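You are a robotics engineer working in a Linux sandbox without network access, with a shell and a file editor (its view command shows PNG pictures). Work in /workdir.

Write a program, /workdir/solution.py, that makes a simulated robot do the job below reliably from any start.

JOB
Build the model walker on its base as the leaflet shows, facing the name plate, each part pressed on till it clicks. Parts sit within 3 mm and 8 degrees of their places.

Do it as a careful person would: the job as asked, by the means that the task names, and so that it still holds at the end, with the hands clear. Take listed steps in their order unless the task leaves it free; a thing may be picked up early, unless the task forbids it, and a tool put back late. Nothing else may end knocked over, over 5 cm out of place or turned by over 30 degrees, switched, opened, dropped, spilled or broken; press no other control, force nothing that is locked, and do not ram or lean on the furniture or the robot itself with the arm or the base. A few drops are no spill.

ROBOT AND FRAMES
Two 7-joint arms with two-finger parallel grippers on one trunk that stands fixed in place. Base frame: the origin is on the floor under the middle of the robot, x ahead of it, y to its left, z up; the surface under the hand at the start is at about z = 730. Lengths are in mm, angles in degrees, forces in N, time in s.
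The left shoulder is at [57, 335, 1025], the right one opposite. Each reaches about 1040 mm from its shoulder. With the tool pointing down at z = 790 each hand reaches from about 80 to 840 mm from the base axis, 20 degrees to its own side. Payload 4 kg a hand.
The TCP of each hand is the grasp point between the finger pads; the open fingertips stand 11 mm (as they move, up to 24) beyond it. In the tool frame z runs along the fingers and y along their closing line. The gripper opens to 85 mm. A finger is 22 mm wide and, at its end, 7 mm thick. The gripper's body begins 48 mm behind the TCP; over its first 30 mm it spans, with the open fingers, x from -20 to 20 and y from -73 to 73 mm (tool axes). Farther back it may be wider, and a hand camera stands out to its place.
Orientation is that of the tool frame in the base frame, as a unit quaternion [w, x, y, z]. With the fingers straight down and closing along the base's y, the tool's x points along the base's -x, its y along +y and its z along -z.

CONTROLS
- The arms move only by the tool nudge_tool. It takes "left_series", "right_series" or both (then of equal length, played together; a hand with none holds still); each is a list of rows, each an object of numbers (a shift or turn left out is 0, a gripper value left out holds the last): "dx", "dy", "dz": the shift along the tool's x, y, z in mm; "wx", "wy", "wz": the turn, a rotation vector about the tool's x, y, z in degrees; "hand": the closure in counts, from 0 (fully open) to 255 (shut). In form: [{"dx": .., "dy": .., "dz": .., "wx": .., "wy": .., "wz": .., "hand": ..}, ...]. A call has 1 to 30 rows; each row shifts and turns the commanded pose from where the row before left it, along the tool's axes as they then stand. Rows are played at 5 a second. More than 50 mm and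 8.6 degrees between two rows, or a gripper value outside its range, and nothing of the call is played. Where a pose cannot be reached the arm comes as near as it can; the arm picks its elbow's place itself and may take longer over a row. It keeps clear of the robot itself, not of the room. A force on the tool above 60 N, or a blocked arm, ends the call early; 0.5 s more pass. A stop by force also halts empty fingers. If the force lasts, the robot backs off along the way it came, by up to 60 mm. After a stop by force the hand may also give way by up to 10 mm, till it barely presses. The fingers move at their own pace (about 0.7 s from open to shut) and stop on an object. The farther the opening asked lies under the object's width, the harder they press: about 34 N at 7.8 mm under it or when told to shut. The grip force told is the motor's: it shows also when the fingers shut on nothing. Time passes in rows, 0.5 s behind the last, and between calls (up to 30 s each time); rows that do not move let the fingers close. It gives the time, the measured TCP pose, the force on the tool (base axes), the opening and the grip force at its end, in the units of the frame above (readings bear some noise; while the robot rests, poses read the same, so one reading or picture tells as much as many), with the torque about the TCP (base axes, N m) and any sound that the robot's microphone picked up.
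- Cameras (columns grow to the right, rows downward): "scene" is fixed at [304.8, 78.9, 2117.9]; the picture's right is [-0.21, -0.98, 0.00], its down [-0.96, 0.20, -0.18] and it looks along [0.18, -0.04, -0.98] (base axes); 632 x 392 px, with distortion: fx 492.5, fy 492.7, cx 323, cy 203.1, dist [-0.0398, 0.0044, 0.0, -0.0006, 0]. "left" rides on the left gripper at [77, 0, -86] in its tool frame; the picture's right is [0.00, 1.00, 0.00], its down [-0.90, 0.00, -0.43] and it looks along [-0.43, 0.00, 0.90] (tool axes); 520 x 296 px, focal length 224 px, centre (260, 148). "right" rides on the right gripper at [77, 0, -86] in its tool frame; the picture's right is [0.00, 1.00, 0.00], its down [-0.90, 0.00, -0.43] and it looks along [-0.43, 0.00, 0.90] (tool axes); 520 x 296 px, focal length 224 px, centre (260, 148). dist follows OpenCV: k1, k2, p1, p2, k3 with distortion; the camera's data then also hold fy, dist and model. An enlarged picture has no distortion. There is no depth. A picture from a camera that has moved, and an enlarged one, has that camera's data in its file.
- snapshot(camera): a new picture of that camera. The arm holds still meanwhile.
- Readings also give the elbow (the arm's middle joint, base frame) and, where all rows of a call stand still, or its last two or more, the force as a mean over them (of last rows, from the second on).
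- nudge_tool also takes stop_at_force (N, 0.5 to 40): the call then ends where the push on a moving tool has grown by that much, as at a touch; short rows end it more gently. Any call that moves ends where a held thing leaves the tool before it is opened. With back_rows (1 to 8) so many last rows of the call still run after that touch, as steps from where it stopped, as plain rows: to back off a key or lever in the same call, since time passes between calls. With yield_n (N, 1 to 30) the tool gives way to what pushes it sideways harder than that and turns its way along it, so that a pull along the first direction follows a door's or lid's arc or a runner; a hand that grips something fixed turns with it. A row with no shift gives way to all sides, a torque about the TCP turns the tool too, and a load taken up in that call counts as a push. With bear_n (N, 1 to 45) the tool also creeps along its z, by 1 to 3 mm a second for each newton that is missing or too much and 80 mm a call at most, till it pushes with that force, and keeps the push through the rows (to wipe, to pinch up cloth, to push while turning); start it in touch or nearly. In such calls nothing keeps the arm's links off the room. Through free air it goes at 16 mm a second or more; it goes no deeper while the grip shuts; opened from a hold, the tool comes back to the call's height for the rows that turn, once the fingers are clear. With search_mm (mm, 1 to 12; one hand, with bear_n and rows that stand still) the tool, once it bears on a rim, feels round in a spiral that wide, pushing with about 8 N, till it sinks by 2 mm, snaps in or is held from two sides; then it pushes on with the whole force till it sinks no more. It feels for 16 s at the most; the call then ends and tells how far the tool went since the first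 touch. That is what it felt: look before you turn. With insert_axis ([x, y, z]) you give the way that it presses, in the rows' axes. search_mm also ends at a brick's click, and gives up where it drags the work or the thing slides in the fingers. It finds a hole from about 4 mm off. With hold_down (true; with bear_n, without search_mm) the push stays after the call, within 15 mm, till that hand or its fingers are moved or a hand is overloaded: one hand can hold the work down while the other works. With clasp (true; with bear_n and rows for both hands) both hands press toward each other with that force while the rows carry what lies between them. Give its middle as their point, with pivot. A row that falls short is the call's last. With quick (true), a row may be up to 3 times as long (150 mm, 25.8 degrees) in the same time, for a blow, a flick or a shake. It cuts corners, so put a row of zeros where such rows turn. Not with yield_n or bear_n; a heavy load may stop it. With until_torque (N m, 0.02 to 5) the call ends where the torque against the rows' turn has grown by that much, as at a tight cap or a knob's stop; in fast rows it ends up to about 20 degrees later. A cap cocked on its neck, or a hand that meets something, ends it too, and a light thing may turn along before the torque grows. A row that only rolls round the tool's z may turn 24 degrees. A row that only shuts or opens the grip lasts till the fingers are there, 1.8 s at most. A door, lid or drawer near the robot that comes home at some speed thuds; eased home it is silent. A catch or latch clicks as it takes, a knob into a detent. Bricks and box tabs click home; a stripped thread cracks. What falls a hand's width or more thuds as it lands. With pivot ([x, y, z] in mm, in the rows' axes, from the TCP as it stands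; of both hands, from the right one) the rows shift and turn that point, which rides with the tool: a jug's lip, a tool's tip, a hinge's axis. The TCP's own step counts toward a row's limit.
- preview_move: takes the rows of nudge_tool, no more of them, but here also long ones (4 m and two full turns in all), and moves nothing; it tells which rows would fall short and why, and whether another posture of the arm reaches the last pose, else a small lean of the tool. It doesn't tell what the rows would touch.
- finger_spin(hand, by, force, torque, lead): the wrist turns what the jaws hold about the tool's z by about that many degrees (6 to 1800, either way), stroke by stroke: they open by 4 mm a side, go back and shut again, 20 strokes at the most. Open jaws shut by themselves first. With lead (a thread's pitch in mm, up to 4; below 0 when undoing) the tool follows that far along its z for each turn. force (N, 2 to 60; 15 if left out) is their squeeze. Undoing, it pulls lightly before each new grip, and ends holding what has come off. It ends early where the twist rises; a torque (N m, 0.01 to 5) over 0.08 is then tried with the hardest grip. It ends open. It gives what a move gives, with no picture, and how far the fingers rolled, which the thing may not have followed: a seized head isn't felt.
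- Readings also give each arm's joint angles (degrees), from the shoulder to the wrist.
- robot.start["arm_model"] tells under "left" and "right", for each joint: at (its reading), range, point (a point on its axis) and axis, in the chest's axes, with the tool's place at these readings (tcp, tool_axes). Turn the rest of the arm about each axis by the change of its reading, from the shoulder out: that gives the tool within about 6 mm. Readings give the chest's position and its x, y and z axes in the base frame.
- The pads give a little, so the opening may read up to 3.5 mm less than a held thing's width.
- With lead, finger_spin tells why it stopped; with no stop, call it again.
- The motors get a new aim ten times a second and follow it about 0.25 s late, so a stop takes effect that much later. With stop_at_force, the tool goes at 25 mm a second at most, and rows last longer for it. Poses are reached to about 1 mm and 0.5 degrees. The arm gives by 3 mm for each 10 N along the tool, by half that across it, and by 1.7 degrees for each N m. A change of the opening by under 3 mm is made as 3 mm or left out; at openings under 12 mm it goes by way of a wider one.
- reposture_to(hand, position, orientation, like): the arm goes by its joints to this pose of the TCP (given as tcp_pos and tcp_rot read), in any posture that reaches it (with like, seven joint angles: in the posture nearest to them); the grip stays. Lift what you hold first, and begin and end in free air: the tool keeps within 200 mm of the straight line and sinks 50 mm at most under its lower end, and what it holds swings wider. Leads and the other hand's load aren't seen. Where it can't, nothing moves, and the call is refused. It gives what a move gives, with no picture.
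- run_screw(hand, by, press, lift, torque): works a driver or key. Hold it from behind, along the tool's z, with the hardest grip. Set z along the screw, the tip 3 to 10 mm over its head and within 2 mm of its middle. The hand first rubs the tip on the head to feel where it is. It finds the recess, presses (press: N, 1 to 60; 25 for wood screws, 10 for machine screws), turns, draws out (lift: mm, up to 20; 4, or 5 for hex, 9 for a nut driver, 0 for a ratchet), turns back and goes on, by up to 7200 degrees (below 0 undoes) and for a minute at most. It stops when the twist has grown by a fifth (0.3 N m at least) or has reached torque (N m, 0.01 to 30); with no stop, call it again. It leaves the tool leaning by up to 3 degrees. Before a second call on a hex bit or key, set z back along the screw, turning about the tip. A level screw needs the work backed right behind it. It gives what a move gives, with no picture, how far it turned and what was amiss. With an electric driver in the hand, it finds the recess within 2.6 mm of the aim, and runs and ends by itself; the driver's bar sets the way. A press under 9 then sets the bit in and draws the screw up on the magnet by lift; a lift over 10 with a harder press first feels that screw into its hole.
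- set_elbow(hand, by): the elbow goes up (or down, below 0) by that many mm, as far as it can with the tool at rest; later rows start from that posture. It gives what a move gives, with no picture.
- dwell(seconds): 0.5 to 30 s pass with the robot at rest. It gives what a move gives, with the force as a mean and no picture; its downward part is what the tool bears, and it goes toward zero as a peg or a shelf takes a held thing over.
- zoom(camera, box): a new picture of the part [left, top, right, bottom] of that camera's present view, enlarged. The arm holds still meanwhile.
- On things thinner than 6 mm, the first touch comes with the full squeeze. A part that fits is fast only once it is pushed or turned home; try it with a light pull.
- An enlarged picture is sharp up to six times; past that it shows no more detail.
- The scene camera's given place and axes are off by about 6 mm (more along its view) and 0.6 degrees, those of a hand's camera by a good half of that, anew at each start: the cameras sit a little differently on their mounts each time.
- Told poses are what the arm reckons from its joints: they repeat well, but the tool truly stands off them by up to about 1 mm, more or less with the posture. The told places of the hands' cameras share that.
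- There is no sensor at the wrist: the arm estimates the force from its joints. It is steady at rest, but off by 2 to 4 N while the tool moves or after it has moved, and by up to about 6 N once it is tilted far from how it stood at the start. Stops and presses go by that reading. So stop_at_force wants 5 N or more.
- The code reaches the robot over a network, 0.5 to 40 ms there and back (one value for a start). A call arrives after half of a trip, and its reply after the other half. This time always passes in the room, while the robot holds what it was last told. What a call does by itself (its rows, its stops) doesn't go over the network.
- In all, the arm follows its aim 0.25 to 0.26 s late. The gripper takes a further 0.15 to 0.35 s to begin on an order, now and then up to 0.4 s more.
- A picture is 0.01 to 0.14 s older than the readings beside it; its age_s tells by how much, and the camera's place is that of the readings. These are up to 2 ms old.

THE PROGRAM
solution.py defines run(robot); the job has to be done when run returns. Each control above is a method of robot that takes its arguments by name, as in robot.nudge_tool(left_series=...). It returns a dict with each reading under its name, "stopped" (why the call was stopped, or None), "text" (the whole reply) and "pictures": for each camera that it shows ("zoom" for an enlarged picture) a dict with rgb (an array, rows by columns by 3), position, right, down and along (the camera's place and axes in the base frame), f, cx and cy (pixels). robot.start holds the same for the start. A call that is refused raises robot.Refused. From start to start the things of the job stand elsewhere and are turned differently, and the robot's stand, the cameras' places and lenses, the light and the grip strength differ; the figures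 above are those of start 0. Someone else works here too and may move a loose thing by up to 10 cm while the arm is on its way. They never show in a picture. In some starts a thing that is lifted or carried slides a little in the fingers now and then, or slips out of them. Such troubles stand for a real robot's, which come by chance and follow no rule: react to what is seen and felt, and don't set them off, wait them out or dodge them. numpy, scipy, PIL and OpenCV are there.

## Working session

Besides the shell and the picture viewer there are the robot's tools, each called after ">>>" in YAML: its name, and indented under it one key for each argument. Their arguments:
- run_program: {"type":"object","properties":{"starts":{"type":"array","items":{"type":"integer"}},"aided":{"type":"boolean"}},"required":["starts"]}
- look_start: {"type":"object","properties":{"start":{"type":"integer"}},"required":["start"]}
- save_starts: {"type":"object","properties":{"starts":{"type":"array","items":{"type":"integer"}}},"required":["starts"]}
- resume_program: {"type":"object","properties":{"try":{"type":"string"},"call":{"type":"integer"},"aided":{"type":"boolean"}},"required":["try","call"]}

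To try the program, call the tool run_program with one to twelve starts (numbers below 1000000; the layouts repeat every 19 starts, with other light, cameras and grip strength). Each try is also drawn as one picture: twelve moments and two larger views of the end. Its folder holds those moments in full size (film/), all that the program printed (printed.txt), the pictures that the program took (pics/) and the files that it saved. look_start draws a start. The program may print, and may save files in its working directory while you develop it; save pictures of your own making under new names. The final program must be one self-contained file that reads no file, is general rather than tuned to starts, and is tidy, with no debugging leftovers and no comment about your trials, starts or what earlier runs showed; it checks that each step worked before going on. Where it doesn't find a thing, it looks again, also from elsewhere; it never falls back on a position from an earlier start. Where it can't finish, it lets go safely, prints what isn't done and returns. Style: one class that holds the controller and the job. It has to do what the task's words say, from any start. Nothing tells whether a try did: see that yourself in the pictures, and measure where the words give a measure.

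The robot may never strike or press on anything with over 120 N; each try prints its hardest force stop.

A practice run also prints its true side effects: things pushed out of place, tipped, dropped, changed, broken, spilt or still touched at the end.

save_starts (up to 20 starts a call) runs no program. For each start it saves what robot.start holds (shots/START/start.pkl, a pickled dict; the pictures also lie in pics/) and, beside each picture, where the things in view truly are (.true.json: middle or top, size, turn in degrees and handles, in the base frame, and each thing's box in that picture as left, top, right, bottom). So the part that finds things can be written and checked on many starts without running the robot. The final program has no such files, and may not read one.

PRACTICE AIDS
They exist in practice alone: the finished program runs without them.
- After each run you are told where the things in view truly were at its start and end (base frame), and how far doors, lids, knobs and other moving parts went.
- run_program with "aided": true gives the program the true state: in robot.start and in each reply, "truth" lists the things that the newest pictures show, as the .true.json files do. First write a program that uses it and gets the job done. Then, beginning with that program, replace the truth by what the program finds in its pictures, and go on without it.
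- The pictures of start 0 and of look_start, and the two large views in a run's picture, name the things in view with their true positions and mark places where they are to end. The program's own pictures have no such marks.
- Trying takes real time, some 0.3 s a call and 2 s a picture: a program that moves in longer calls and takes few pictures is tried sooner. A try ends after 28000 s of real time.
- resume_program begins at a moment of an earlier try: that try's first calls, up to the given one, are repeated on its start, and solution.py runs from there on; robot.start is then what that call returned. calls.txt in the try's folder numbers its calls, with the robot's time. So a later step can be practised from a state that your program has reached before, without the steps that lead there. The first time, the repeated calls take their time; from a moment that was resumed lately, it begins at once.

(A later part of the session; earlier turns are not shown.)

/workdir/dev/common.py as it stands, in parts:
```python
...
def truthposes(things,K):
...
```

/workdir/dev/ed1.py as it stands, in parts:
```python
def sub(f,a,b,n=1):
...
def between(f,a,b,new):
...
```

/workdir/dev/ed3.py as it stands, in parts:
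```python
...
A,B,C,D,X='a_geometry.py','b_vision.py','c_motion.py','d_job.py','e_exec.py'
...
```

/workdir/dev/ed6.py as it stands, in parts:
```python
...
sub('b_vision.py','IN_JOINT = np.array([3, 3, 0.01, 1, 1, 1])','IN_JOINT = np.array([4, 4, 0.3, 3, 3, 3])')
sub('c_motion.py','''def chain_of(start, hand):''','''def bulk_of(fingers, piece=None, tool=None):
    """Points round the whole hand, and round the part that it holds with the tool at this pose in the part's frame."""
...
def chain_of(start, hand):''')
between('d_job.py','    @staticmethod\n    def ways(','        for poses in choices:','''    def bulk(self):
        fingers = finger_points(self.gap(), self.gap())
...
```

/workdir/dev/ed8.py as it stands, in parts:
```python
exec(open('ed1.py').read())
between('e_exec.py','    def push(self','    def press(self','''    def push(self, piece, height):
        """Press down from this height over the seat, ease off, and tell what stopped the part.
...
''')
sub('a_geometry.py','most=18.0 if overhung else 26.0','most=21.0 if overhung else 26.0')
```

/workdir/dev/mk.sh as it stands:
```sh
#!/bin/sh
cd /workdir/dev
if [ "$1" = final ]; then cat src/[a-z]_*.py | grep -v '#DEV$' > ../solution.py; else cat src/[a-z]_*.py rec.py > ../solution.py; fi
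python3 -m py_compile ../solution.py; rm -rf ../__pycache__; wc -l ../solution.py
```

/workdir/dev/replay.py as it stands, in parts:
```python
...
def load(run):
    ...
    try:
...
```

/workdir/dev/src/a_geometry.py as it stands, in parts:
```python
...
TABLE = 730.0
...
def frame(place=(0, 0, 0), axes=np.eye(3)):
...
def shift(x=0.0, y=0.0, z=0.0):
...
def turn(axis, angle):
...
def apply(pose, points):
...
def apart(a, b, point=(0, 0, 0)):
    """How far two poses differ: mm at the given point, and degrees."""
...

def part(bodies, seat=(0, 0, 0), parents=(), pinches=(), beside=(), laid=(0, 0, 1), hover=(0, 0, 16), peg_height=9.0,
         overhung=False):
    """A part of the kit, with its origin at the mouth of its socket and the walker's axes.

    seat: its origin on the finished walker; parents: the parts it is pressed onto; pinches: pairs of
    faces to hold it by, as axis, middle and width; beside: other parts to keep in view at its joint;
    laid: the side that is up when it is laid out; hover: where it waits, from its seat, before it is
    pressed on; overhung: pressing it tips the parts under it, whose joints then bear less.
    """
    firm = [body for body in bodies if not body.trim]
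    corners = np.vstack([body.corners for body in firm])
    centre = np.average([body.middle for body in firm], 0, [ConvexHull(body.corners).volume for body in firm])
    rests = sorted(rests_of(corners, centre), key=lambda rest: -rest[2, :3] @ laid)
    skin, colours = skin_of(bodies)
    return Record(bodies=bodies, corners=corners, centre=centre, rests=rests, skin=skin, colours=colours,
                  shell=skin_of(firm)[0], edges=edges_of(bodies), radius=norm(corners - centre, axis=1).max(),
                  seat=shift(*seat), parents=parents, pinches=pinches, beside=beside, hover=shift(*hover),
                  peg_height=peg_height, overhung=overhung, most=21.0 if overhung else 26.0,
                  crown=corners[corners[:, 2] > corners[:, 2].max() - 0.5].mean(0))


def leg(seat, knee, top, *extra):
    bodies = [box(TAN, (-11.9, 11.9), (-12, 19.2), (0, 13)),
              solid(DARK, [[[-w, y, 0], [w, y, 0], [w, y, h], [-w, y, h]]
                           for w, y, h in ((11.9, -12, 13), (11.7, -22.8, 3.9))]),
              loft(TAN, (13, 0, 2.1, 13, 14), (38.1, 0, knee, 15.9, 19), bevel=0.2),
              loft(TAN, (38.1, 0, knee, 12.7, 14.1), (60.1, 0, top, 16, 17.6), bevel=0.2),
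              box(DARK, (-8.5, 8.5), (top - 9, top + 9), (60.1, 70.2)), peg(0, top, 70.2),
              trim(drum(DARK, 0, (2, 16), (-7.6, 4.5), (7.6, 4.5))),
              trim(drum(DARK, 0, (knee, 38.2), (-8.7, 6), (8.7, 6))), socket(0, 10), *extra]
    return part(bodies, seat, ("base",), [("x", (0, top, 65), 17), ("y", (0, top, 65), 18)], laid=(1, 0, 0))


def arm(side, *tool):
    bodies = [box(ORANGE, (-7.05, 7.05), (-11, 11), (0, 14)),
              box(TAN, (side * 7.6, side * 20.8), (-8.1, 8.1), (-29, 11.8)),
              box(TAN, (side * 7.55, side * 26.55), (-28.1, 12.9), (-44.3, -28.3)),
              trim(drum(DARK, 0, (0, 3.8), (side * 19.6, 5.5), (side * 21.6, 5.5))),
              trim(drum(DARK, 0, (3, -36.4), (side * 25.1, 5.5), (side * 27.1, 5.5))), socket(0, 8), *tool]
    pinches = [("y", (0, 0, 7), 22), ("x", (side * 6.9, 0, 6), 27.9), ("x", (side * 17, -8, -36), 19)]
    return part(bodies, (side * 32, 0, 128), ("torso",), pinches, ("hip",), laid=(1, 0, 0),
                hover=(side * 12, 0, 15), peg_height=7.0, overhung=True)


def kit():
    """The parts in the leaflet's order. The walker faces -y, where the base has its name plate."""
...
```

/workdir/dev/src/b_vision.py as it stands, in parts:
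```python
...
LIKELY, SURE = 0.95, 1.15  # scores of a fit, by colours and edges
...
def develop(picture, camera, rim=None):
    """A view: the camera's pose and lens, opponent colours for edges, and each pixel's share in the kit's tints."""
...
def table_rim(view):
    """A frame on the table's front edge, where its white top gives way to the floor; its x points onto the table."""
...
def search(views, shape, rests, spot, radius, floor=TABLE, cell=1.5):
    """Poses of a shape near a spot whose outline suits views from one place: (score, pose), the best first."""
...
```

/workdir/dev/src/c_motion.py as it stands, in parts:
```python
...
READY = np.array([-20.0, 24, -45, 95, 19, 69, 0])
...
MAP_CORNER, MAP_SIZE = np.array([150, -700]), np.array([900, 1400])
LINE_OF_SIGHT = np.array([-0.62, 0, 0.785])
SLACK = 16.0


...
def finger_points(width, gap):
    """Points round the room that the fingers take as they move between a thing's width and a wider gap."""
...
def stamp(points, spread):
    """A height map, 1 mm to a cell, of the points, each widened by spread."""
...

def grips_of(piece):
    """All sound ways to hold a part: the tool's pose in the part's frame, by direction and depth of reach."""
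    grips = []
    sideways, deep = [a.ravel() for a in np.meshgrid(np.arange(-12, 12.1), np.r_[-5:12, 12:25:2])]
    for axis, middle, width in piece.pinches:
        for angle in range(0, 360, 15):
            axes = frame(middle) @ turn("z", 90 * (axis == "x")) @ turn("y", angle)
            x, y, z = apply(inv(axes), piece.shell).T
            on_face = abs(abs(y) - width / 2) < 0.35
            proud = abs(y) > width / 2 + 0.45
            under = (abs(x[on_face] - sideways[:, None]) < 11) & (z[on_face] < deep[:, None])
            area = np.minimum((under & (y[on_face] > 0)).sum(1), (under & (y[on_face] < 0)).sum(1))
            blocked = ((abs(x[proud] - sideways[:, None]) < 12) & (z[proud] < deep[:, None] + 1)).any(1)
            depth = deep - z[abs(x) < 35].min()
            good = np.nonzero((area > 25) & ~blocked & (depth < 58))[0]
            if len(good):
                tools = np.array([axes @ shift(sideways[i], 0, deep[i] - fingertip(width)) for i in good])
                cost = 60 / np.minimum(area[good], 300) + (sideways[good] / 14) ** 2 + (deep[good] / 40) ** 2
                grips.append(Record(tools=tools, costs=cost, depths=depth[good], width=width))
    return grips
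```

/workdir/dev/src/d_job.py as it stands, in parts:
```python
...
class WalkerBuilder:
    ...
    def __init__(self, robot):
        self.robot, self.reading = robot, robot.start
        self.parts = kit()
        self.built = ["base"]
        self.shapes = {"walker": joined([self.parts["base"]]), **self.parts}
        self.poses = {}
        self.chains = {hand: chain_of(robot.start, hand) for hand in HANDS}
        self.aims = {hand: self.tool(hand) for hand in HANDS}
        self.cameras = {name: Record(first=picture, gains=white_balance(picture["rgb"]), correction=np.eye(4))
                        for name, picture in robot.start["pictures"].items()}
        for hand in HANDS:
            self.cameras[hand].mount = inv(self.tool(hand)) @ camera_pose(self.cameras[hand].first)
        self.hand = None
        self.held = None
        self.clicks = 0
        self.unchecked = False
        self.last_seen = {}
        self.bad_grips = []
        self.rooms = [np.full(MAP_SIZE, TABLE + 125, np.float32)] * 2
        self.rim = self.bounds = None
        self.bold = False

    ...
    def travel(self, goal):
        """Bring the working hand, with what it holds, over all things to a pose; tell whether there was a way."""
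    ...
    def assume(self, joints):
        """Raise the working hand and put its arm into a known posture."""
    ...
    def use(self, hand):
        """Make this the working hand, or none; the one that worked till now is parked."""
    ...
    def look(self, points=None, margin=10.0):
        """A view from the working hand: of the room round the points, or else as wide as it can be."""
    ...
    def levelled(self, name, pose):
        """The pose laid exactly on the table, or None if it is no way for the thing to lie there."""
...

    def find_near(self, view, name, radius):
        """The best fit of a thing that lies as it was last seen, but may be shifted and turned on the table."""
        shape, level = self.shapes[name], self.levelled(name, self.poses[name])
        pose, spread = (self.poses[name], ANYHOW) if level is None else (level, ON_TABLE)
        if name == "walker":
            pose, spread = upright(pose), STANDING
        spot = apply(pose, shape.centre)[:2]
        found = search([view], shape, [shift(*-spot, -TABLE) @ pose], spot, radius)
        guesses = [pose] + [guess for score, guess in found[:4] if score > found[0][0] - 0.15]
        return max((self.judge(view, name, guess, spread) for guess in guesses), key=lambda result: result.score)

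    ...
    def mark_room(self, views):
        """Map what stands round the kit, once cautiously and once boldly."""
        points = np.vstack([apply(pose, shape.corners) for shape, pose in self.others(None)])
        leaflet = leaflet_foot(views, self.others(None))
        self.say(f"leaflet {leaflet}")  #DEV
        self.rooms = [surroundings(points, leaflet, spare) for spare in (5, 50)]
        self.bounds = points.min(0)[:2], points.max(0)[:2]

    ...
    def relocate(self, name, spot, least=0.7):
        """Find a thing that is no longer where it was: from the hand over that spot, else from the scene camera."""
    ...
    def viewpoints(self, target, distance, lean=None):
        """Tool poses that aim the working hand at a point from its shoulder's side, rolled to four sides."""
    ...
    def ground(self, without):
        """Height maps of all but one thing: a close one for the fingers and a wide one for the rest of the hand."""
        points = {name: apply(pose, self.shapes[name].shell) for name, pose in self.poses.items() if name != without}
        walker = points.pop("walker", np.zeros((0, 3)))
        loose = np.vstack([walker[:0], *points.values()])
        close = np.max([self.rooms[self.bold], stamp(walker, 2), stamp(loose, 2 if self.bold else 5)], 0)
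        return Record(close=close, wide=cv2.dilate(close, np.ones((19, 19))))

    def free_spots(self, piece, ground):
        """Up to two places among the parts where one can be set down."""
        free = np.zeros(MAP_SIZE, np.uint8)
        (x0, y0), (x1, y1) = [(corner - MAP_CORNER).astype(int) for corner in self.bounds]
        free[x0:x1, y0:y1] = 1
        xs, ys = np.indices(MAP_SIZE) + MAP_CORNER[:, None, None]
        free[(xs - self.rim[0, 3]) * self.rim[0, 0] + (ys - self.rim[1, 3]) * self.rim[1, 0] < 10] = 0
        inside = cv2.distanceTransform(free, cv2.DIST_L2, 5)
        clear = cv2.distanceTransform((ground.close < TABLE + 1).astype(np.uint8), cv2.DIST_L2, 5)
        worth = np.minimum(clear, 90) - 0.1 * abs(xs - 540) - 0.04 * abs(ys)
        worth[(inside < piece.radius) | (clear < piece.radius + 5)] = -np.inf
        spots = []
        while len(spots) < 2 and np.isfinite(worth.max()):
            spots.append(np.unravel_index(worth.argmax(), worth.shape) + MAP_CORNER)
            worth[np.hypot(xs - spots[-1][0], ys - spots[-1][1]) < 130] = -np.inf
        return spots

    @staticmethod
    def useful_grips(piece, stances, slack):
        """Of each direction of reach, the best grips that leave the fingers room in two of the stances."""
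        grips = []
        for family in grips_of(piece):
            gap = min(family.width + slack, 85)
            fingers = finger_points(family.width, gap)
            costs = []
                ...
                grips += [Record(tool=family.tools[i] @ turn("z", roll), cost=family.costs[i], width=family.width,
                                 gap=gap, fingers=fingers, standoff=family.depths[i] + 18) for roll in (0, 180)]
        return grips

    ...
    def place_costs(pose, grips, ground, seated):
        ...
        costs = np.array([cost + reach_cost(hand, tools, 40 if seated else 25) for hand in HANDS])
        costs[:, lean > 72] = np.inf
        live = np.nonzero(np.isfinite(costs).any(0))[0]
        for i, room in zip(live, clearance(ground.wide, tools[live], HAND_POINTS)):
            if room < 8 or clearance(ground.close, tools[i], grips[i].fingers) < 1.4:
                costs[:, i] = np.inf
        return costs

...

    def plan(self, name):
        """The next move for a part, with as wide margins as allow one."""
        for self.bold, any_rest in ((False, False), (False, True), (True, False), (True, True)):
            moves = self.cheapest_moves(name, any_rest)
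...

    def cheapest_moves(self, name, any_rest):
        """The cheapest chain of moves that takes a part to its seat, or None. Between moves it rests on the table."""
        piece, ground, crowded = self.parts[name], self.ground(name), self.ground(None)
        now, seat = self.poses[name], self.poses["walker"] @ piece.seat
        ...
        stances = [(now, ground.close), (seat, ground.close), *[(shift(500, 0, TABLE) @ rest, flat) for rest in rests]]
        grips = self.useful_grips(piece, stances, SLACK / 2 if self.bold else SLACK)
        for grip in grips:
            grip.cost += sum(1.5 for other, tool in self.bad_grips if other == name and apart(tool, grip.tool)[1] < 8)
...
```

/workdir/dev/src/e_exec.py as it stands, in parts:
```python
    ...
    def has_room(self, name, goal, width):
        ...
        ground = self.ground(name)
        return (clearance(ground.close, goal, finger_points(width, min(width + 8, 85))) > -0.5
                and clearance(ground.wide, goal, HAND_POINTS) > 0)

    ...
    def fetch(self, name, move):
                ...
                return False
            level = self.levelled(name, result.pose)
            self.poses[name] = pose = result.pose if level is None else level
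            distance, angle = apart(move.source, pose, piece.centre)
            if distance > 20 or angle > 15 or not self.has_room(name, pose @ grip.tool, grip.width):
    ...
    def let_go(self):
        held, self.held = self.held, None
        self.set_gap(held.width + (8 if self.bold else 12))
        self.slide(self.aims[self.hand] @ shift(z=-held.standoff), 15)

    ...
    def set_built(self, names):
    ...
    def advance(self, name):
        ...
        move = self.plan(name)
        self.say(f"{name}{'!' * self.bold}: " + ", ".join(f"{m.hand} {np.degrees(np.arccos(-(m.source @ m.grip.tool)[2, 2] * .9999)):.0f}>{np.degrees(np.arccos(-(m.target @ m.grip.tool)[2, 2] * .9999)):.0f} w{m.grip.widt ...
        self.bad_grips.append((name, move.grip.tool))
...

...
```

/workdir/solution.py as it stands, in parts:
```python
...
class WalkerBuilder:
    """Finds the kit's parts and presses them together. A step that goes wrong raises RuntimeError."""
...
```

```bash
cd /workdir/dev && cp -r src src_v6 && cat > ed9.py <<'E'
exec(open('ed1.py').read())
sub('a_geometry.py','''def part(bodies, seat=(0, 0, 0), parents=(), pinches=(), beside=(), laid=(0, 0, 1), hover=(0, 0, 16), peg_height=9.0,
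         overhung=False):''','''def part(bodies, seat=(0, 0, 0), parents=(), pinches=(), beside=(), handles=(), laid=(0, 0, 1), hover=(0, 0, 16),
         peg_height=9.0, overhung=False):''')
between('a_geometry.py','    faces to hold it by, as axis','    """\n    firm =','''    faces to hold it by, as axis, middle and width; beside: other parts to keep in view at its joint;
    handles: more pinches, fit only to shift it on the table; laid: the side that is up when it is laid
    out; hover: where it waits, from its seat, before it is pressed on; overhung: pressing it tips the
    parts under it, whose joints then bear less.
''')
sub('a_geometry.py','pinches=pinches, beside=beside, hover=shift(*hover),\n                  peg_height','pinches=pinches, beside=beside, handles=handles,\n                  hover=shift(*hover), peg_height')
sub('a_geometry.py','("y", (0, top, 65), 18)], laid=(1, 0, 0))','("y", (0, top, 65), 18)],\n                handles=[("y", (0, -1.8, 4), 42)], laid=(1, 0, 0))')
sub('a_geometry.py','''    return part(bodies, (side * 32, 0, 128), ("torso",), pinches, ("hip",), laid=(1, 0, 0),''','''    handles = [("y", (side * 14.2, 0, -14), 16.2), ("z", (side * 17, -20, -36.3), 16)]
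    return part(bodies, (side * 32, 0, 128), ("torso",), pinches, ("hip",), handles, laid=(1, 0, 0),''')
sub('c_motion.py','SLACK = 16.0\n','''CLOSING = {"x": turn("z", 90), "y": np.eye(4), "z": turn("x", 90)}

# From cautious to bold: the mm taken to be free round the kit, those kept from loose parts by the fingers and from
# all things by the rest of the hand, and those by which the fingers open wider than a part.
MARGINS = [Record(free=5, fingers=5, hand=9, slack=16), Record(free=50, fingers=2, hand=7, slack=8),
           Record(free=50, fingers=1, hand=2, slack=6)]
''')
sub('c_motion.py','def grips_of(piece):','def grips_of(piece, pinches):')
sub('c_motion.py','in piece.pinches:','in pinches:')
sub('c_motion.py','turn("z", 90 * (axis == "x"))','CLOSING[axis]')
sub('c_motion.py','depths=depth[good], width=width))','depths=depth[good], width=width,\n                                    firm=(axis, middle, width) in piece.pinches))')
sub('d_job.py','self.rooms = [np.full(MAP_SIZE, TABLE + 125, np.float32)] * 2','self.rooms = [np.full(MAP_SIZE, TABLE + 125, np.float32)] * len(MARGINS)')
sub('d_job.py','self.bold = False','self.boldness = 0')
sub('d_job.py','"""Map what stands round the kit, once cautiously and once boldly."""','"""Map what stands round the kit, for each set of margins."""')
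sub('d_job.py','leaflet, spare) for spare in (5, 50)]','leaflet, margins.free) for margins in MARGINS]')
between('d_job.py','        loose = np.vstack([walker[:0]','    def free_spots','''        loose, margins = np.vstack([walker[:0], *points.values()]), MARGINS[self.boldness]
        close = np.max([self.rooms[self.boldness], stamp(walker, 2), stamp(loose, margins.fingers)], 0)
        return Record(close=close, wide=cv2.dilate(close, np.ones((2 * margins.hand + 1,) * 2)), spare=margins.hand - 1)

''')
sub('d_job.py','def useful_grips(piece, stances, slack):','def useful_grips(families, stances, slack):')
sub('d_job.py','for family in grips_of(piece):','for family in families:')
sub('d_job.py','''                                 gap=gap, fingers=fingers, standoff=family.depths[i] + 18) for roll in (0, 180)]''','''                                 gap=gap, fingers=fingers, standoff=family.depths[i] + 18, firm=family.firm)
                          for roll in (0, 180)]''')
sub('d_job.py','costs[:, lean > 72] = np.inf','costs[:, (lean > 72) | np.array([seated and not grip.firm for grip in grips])] = np.inf')
sub('d_job.py','if room < 8 or','if room < ground.spare or')
between('d_job.py','    def plan(self, name):','        piece, ground, crowded =','''    def look_closer(self, name):
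        """Measure a part and its neighbours from the nearer hand, so that narrower margins will do."""
        spot = apply(self.poses[name], self.parts[name].centre)
        self.use("left" if spot[1] > 0 else "right")
        self.assume(READY)
        if not any(self.travel(goal) for goal in self.viewpoints(spot, 170)):
            return
        for other, pose in list(self.poses.items()):
            if other != "walker" and norm(apply(pose, self.parts[other].centre) - spot) < 130:
                result = self.find_near(self.look(apply(pose, self.parts[other].corners), 24), other, 24)
                self.say(f"  closer {other} {result.score:.2f} {np.round(apart(pose, result.pose, self.parts[other].centre), 1)}")  #DEV
                if result.score > LIKELY:
                    self.lay(other, result.pose)
                elif other == name:
                    self.relocate(name, spot)

    def plan(self, name):
        """The next move for a part, with as wide margins as allow one."""
        for self.boldness in range(len(MARGINS)):
            for widely in (False, True):
                moves = self.cheapest_moves(name, widely)
                if moves:
                    moves[0].chain = moves  #DEV
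                    return moves[0]
            if self.boldness == 0:
                self.look_closer(name)
        raise RuntimeError(f"there is no way to bring the {name} to its seat")

    def cheapest_moves(self, name, widely):
        """The cheapest chain of moves that takes a part to its seat, or None. Between moves it rests on the table.

        A wide search also tries the part's handles and all its ways to lie square.
        """
''')
sub('d_job.py','any_rest','widely',0)
sub('d_job.py','        grips = self.useful_grips(piece, stances, SLACK / 2 if self.bold else SLACK)\n','''        families = grips_of(piece, [*piece.pinches, *piece.handles * widely])
        grips = self.useful_grips(families, stances, MARGINS[self.boldness].slack)
''')
sub('d_job.py','''    def find_near(self''','''    def lay(self, name, pose):
        level = self.levelled(name, pose)
        self.poses[name] = pose if level is None else level

    def find_near(self''')
sub('e_exec.py','''            level = self.levelled(name, result.pose)
            self.poses[name] = pose = result.pose if level is None else level
''','''            self.lay(name, result.pose)
            pose = self.poses[name]
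''')
sub('e_exec.py','held.width + (8 if self.bold else 12)','held.width + min(MARGINS[self.boldness].slack, 12)')
sub('e_exec.py',"'!' * self.bold}","'!' * self.boldness}")
sub('e_exec.py','finger_points(width, min(width + 8, 85))','finger_points(width, min(width + 6, 85))')
E
python3 ed9.py && ./mk.sh && grep -n "self.bold\b\|SLACK" src/*.py; cat > plantest.py <<'E'
exec(open('/workdir/dev/common.py').read())
class B(WalkerBuilder):
    def look_closer(s,n): pass
    def say(s,t): pass
def mk(s,rng):
    d=pickle.load(open(f'/workdir/shots/{s}/start.pkl','rb'))
    b=B(Record(start=d)); tp=truthposes(json.load(open(f'/workdir/shots/{s}/pics/000_scene.true.json'))['things'],b.parts)
    tp['walker']=tp.pop('base'); b.poses={n:b.levelled(n,T) for n,T in tp.items()}; b.rim=table_rim(develop(d['pictures']['scene'],b.cameras['scene'])); v=develop(d['pictures']['scene'],b.cameras['scene'],b.rim)
    f=search([v],b.shapes['walker'],[np.eye(4)],b.poses['walker'][:2,3],30)[0][1]; v.pose=shift(*(b.poses['walker']-f)[:2,3])@v.pose
    v.pose=shift(rng.normal(0,4),0)@v.pose
    for n in b.poses:
        if n!='walker': c=apply(b.poses[n],b.shapes[n].centre); b.poses[n]=frame(c+(*rng.normal(0,2,2),0))@turn('z',rng.normal(0,3))@frame(-c)@b.poses[n]
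    b.mark_room([v]); return b
def lean(T): return int(np.degrees(np.arccos(min(1,-T[2,2]))))
rng=np.random.default_rng(int(sys.argv[1]))
for s in map(int,sys.argv[2:]):
    b=mk(s,rng); t=time.time(); o=f'{s}:'
    for n in list(b.parts)[1:]:
        try:
            m=b.plan(n)
            if b.boldness or not all(c.grip.firm for c in m.chain) or len(m.chain)>3: o+=f' {n[:4]}{"!"*b.boldness} '+','.join(f"{c.hand[0]}{lean(c.source@c.grip.tool)}>{lean(c.target@c.grip.tool)}w{c.grip.width:.0f}" for c in m.chain)+' |'
        except RuntimeError as e: o+=f' {n[:4]} FAIL |'
        b.set_built(b.built+[n]); b.poses.pop(n)
    print(o,round(time.time()-t),flush=True)
E
ls ../shots | tr '\n' ' '; for k in 1 2; do (OMP_NUM_THREADS=1 python3 plantest.py $k $(seq 0 18) > pt_$k.txt 2>&1 &); done; sleep 420; cat pt_1.txt pt_2.txt
```

```text
1765 ../solution.py
0 1 10 11 12 13 14 15 16 17 18 2 3 4 5 6 7 8 9 0: 12
1: 12
2: 11
3: 11
4: 11
5: 11
6: 11
7: 11
8: 12
9: 11
10: 10
11: 10
12: 10
13: 9
14: 10
15: 10
16: 11
17: 10
18: 11
0: 15
1: 12
2: 11
3: 11
4: stra l3>3w42,l33>59w18 | 13
5: 11
6: 12
7: 12
8: 11
9: 11
10: 10
11: 11
12: 10
13: 10
14: bent l3>3w42,l33>59w18,l15>15w17 | 12
15: 10
16: 10
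17: 10
18: 11
```

```bash
cd /workdir/dev && cat > t35.py <<'E'
sys_argv=__import__('sys').argv; a=sys_argv[1:]; sys_argv[1:]=['0']
exec(open('/workdir/dev/plantest.py').read())
if a[0]=='state':
  for f in ('33','39'):
    b=B.__new__(B); vars(b).update(pickle.load(open(f'state_{f}.pkl','rb'))); b.parts=kit(); b.rooms.append(b.rooms[1]); m=b.plan('bent leg'); print(f,b.boldness,','.join(f"{c.hand[0]}{lean(c.source@c.grip.tool)}>{lean(c.target@c.grip.tool)}w{c.grip.width:.0f}" for c in m.chain))
rng=np.random.default_rng(int(a[1])); t0=time.time(); N=0; C=[0,0,0,0]
while time.time()-t0<400:
    s=rng.integers(19); b=mk(s,rng); names=list(b.parts)[1:]; k=rng.integers(7)
    for n in names[:k]: b.set_built(b.built+[n]); b.poses.pop(n)
    n=names[k]; g=b.ground(n); P=b.parts[n]
    for _ in range(200):
        c=apply(b.poses[n],P.centre)[:2]+rng.uniform(-100,100,2); rest=P.rests[0] if rng.random()<.5 else P.rests[rng.integers(len(P.rests))]
        T=shift(*c,TABLE)@turn('z',rng.uniform(0,360))@rest; pts=apply(T,P.shell); cells=(pts[:,:2]-MAP_CORNER).astype(int)
        if (g.close[cells[:,0],cells[:,1]]<731).all() and (g.wide[cells[:,0],cells[:,1]]>731).any() and pts[:,0].min()>b.rim[0,3]+5: break
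    else: continue
    b.poses[n]=T; N+=1
    try: m=b.plan(n); C[b.boldness]+=1
    except RuntimeError: C[3]+=1; print('FAIL',s,n,c.round(),T[2,:3].round(2),flush=True)
print(N,C)
E
(OMP_NUM_THREADS=1 python3 t35.py state 1 > pt_1.txt 2>&1 &); OMP_NUM_THREADS=1 python3 t35.py no 2 > pt_2.txt 2>&1; sleep 30; cat pt_1.txt pt_2.txt
```

```text
33 0 l3>3w42,l33>59w18,l15>14w17
39 0 l33>33w42,l33>59w18,l15>14w17
FAIL 17 hip [824. -57.] [0. 1. 0.]
85 [83, 0, 1, 1]
97 [94, 3, 0, 0]
```

```bash
cd /workdir/dev && ./mk.sh && cat >> ../solution.py <<'E'
_cm=WalkerBuilder.cheapest_moves; _pc=WalkerBuilder.place_costs; _done=set()
def _cheap(self,name,widely):
    P=self.parts[name]
    if P.handles and name not in _done:
        _done.add(name); now=self.poses[name]; odd=int(self.poses['walker'][1,3]>0)
        w=P.handles[(odd+(name=='lamp arm'))%len(P.handles)][2]
        def pc(pose,grips,ground,seated):
            c=_pc(pose,grips,ground,seated)
            if pose is now: c[:,np.array([g.width!=w for g in grips])]=np.inf
            return c
        self.place_costs=pc; m=_cm(self,name,True); del self.place_costs
        if m: return m
    return _cm(self,name,widely)
WalkerBuilder.cheapest_moves=_cheap
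E
```

```text
1765 ../solution.py
```

>>> run_program:
  starts: [33,39,41]
  aided: true

```text
start 33: the program ran to its end; ended at 998 s after 1058 calls; force stops 0; side effects: none; picture: runs/027_start33/film.png
truly, at the start (base frame, mm): model base middle [727.0, -17.0, 741.0], turned 45.0 degrees; bent model leg middle [545.0, 272.0, 740.0], turned -105.0 degrees; straight model leg middle [738.0, 191.0, 740.0], turned -103.0 degrees; model hip block middle [452.0, 16.0, 742.0], turned -92.0 degrees; model torso middle [626.0, 127.0, 755.0], turned -153.0 degrees; claw arm middle [553.0, -18.0, 745.0], turned 21.0 degrees; lamp arm middle [463.0, 264.0, 742.0], turned -70.0 degrees; model head middle [637.0, 229.0, 740.0], turned -121.0 degrees; blue plug middle [596.0, 365.0, 736.0], turned -90.0 degrees; blue patch lead middle [504.0, 386.0, 733.0]; blue plug middle [596.0, 407.0, 736.0], turned -90.0 degrees; yellow plug middle [596.0, 457.0, 736.0], turned -90.0 degrees; black piano key middle [527.0, -246.0, 744.0], turned -93.0 degrees; yellow patch lead middle [504.0, 478.0, 733.0]; yellow plug middle [596.0, 499.0, 736.0], turned -90.0 degrees; black piano key middle [687.0, -231.0, 744.0], turned -93.0 degrees
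truly, at the end (base frame, mm): model base middle [727.0, -15.0, 741.0], turned 46.0 degrees; bent model leg middle [721.0, -39.0, 784.0], turned 45.0 degrees; straight model leg middle [734.0, 7.0, 784.0], turned 47.0 degrees; model hip block middle [728.0, -15.0, 827.0], turned 45.0 degrees; model torso middle [725.0, -12.0, 856.0], turned 46.0 degrees; claw arm middle [708.0, -54.0, 843.0], turned 45.0 degrees; lamp arm middle [765.0, 7.0, 843.0], turned 43.0 degrees; model head middle [728.0, -15.0, 883.0], turned 46.0 degrees; f piano key middle [509.0, -454.0, 738.0], turned -92.0 degrees; low c piano key middle [509.0, -506.0, 738.0], turned -87.0 degrees; yellow patch lead middle [504.0, 478.0, 733.0]; high c piano key middle [509.0, -402.0, 738.0], turned -87.0 degrees; blue patch lead middle [504.0, 386.0, 733.0]; white patch lead middle [505.0, 571.0, 733.0]; d piano key middle [509.0, -350.0, 738.0], turned -89.0 degrees; yellow plug middle [596.0, 457.0, 736.0], turned -90.0 degrees
 719.9 s  looking for the claw arm
 998.4 s  the walker is built
 bent -0.4,0.6,0.4/-1/0 stra -0.3,0.0,0.4/1/0 hip 0.7,1.1,0.5/-1/0 tors 0.8,1.3,0.5/0/0 claw 0.8,1.2,0.2/-1/0 lamp 0.2,0.0,0.2/-3/0 head 0.7,0.3,0.5/0/0

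start 39: the program ran to its end; ended at 481 s after 440 calls; force stops 0; side effects: none; picture: runs/027_start39/film.png
truly, at the start (base frame, mm): model base middle [625.0, -17.0, 741.0], turned 69.0 degrees; bent model leg middle [748.0, 64.0, 740.0], turned 92.0 degrees; straight model leg middle [430.0, -87.0, 740.0], turned -144.0 degrees; model hip block middle [702.0, 162.0, 742.0], turned 150.0 degrees; model torso middle [578.0, -224.0, 755.0], turned 16.0 degrees; claw arm middle [474.0, -220.0, 745.0], turned 110.0 degrees; lamp arm middle [522.0, 182.0, 742.0], turned 103.0 degrees; model head middle [597.0, 173.0, 740.0], turned -168.0 degrees; black piano key middle [477.0, -346.0, 744.0], turned -93.0 degrees; blue plug middle [546.0, 265.0, 736.0], turned -90.0 degrees; black piano key middle [637.0, -331.0, 744.0], turned -93.0 degrees; blue patch lead middle [454.0, 286.0, 733.0]; blue plug middle [546.0, 307.0, 736.0], turned -90.0 degrees; a piano key middle [459.0, -398.0, 738.0], turned -92.0 degrees; black piano key middle [627.0, -373.0, 744.0], turned -86.0 degrees; yellow plug middle [546.0, 357.0, 736.0], turned -90.0 degrees
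truly, at the end (base frame, mm): model base middle [625.0, -17.0, 741.0], turned 69.0 degrees; bent model leg middle [629.0, -41.0, 784.0], turned 69.0 degrees; straight model leg middle [623.0, 6.0, 784.0], turned 68.0 degrees; model hip block middle [626.0, -18.0, 827.0], turned 69.0 degrees; model torso middle [622.0, -16.0, 856.0], turned 68.0 degrees; claw arm middle [623.0, -61.0, 843.0], turned 69.0 degrees; lamp arm middle [651.0, 18.0, 843.0], turned 70.0 degrees; model head middle [625.0, -17.0, 883.0], turned 69.0 degrees; d piano key middle [459.0, -450.0, 738.0], turned -89.0 degrees; high c piano key middle [459.0, -502.0, 738.0], turned -87.0 degrees; white patch lead middle [455.0, 471.0, 733.0]; a piano key middle [459.0, -398.0, 738.0], turned -92.0 degrees; f piano key middle [459.0, -554.0, 738.0], turned -92.0 degrees; yellow patch lead middle [454.0, 378.0, 733.0]; black piano key middle [477.0, -346.0, 744.0], turned -93.0 degrees; white plug middle [546.0, 491.0, 736.0], turned -90.0 degrees
 343.9 s  trouble: the claw arm has shifted too far in the fingers
 481.1 s  the walker is built
 bent 0.0,0.6,0.4/0/0 stra -0.2,-0.1,0.4/-1/0 hip -0.6,0.5,0.5/0/0 tors -0.1,0.9,0.5/-1/0 claw 0.2,0.7,0.2/0/0 lamp -0.0,0.4,0.2/1/0 head 0.0,1.0,0.5/0/0

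start 41: the program ran to its end; ended at 1505 s after 1705 calls; force stops 0; side effects: none; picture: runs/027_start41/film.png
truly, at the start (base frame, mm): model base middle [606.0, 84.0, 741.0], turned 73.0 degrees; bent model leg middle [653.0, -193.0, 740.0], turned 75.0 degrees; straight model leg middle [749.0, 110.0, 740.0], turned -125.0 degrees; model hip block middle [406.0, -38.0, 742.0], turned 148.0 degrees; model torso middle [518.0, -73.0, 755.0], turned -15.0 degrees; claw arm middle [623.0, -82.0, 745.0], turned 168.0 degrees; lamp arm middle [727.0, -26.0, 742.0], turned -95.0 degrees; model head middle [433.0, -191.0, 740.0], turned 35.0 degrees; blue plug middle [546.0, 265.0, 736.0], turned -90.0 degrees; blue patch lead middle [454.0, 286.0, 733.0]; blue plug middle [546.0, 307.0, 736.0], turned -90.0 degrees; yellow plug middle [546.0, 357.0, 736.0], turned -90.0 degrees; yellow patch lead middle [454.0, 378.0, 733.0]; yellow plug middle [546.0, 399.0, 736.0], turned -90.0 degrees; white plug middle [546.0, 449.0, 736.0], turned -90.0 degrees; white patch lead middle [455.0, 471.0, 733.0]
truly, at the end (base frame, mm): model base middle [628.0, 50.0, 741.0], turned -152.0 degrees; bent model leg middle [640.0, 71.0, 784.0], turned -150.0 degrees; straight model leg middle [614.0, 32.0, 783.0], turned -154.0 degrees; model hip block middle [627.0, 51.0, 827.0], turned -153.0 degrees; model torso middle [629.0, 47.0, 856.0], turned -153.0 degrees; claw arm middle [659.0, 82.0, 843.0], turned -156.0 degrees; lamp arm middle [586.0, 41.0, 843.0], turned -153.0 degrees; model head middle [628.0, 50.0, 883.0], turned -151.0 degrees; d piano key middle [459.0, -450.0, 738.0], turned -89.0 degrees; high c piano key middle [459.0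, -502.0, 738.0], turned -87.0 degrees; white patch lead middle [455.0, 471.0, 733.0]; a piano key middle [459.0, -398.0, 738.0], turned -92.0 degrees; f piano key middle [459.0, -554.0, 738.0], turned -92.0 degrees; yellow patch lead middle [454.0, 378.0, 733.0]; white plug middle [546.0, 491.0, 736.0], turned -90.0 degrees; black piano key middle [477.0, -346.0, 744.0], turned -93.0 degrees
 342.2 s  looking for the walker
 347.8 s  heard 'pop'
 347.8 s  trouble: a joint has come apart
 375.4 s  looking for the walker
 744.1 s  trouble: the hip does not go onto its peg
1041.3 s  looking for the walker
1046.0 s  trouble: the hip does not go onto its peg
1504.5 s  the walker is built
 bent 0.5,0.0,0.4/2/1 stra -0.2,-0.9,-0.6/-2/0 hip 0.4,0.4,0.5/-1/0 tors 0.5,0.9,0.5/-1/0 claw -0.4,0.9,0.2/-4/1 lamp -0.7,0.3,0.2/-1/0 head 0.0,1.0,0.5/1/0
```

```bash
cd /workdir; ls; ls dev; ls runs | tail -20; wc dev/src/*; cat dev/mk.sh
```

```text
dev
pics
runs
shots
solution.py
start0
a0.txt
a1.txt
an1.py
an2.py
an3.py
an4.py
an5.py
an6.py
an7.py
an8.py
c1.txt
cad.py
cadstate.pkl
calls.py
carrydbg.py
common.py
drift.py
dump.py
e1.py
e2.py
e3.py
e4.py
e5.py
e6.py
e7.py
ed1.py
ed2.py
ed3.py
ed4.py
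ed5.py
ed6.py
ed7.py
ed8.py
ed9.py
evol.py
exp_base.py
fitcad.py
fl1.py
fl2.py
g1.pkl
g1.txt
g2.pkl
g3.pkl
g4.pkl
g_33.png
g_39.png
gather.py
kin0.py
lib0.py
mk.sh
mkexp.sh
mont.py
o.png
p1.txt
p2.txt
pdbg.py
plantest.py
probe_peck.py
probe_pop.py
pt_1.txt
pt_2.txt
pv.py
rec.py
replay.py
sl1.py
src
src_v1
src_v2
src_v3
src_v4
src_v5
src_v6
state_33.pkl
state_39.pkl
sv.py
t1.py
t2.py
t30.py
t30_106.txt
t30_108.txt
t30_16.txt
t31.py
t31_106.txt
t31_108.txt
t32.py
t32_33.txt
t32_39.txt
t33.py
t33_33.txt
t33_39.txt
t34.py
t35.py
tr.py
vis0.py
022_start16
022_start18
022_start29
022_start30
022_start31
022_start32
023_start30
024_start30
025_start30
026_start30
026_start33
026_start34
026_start35
026_start36
026_start37
026_start39
026_start40
027_start33
027_start39
027_start41
  281  1837 14066 dev/src/a_geometry.py
  288  2068 15801 dev/src/b_vision.py
  179  1415 10179 dev/src/c_motion.py
  516  3150 28760 dev/src/d_job.py
  456  2620 24927 dev/src/e_exec.py
 1720 11090 93733 total
#!/bin/sh
cd /workdir/dev
if [ "$1" = final ]; then cat src/[a-z]_*.py | grep -v '#DEV$' > ../solution.py; else cat src/[a-z]_*.py rec.py > ../solution.py; fi
python3 -m py_compile ../solution.py; rm -rf ../__pycache__; wc -l ../solution.py
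```

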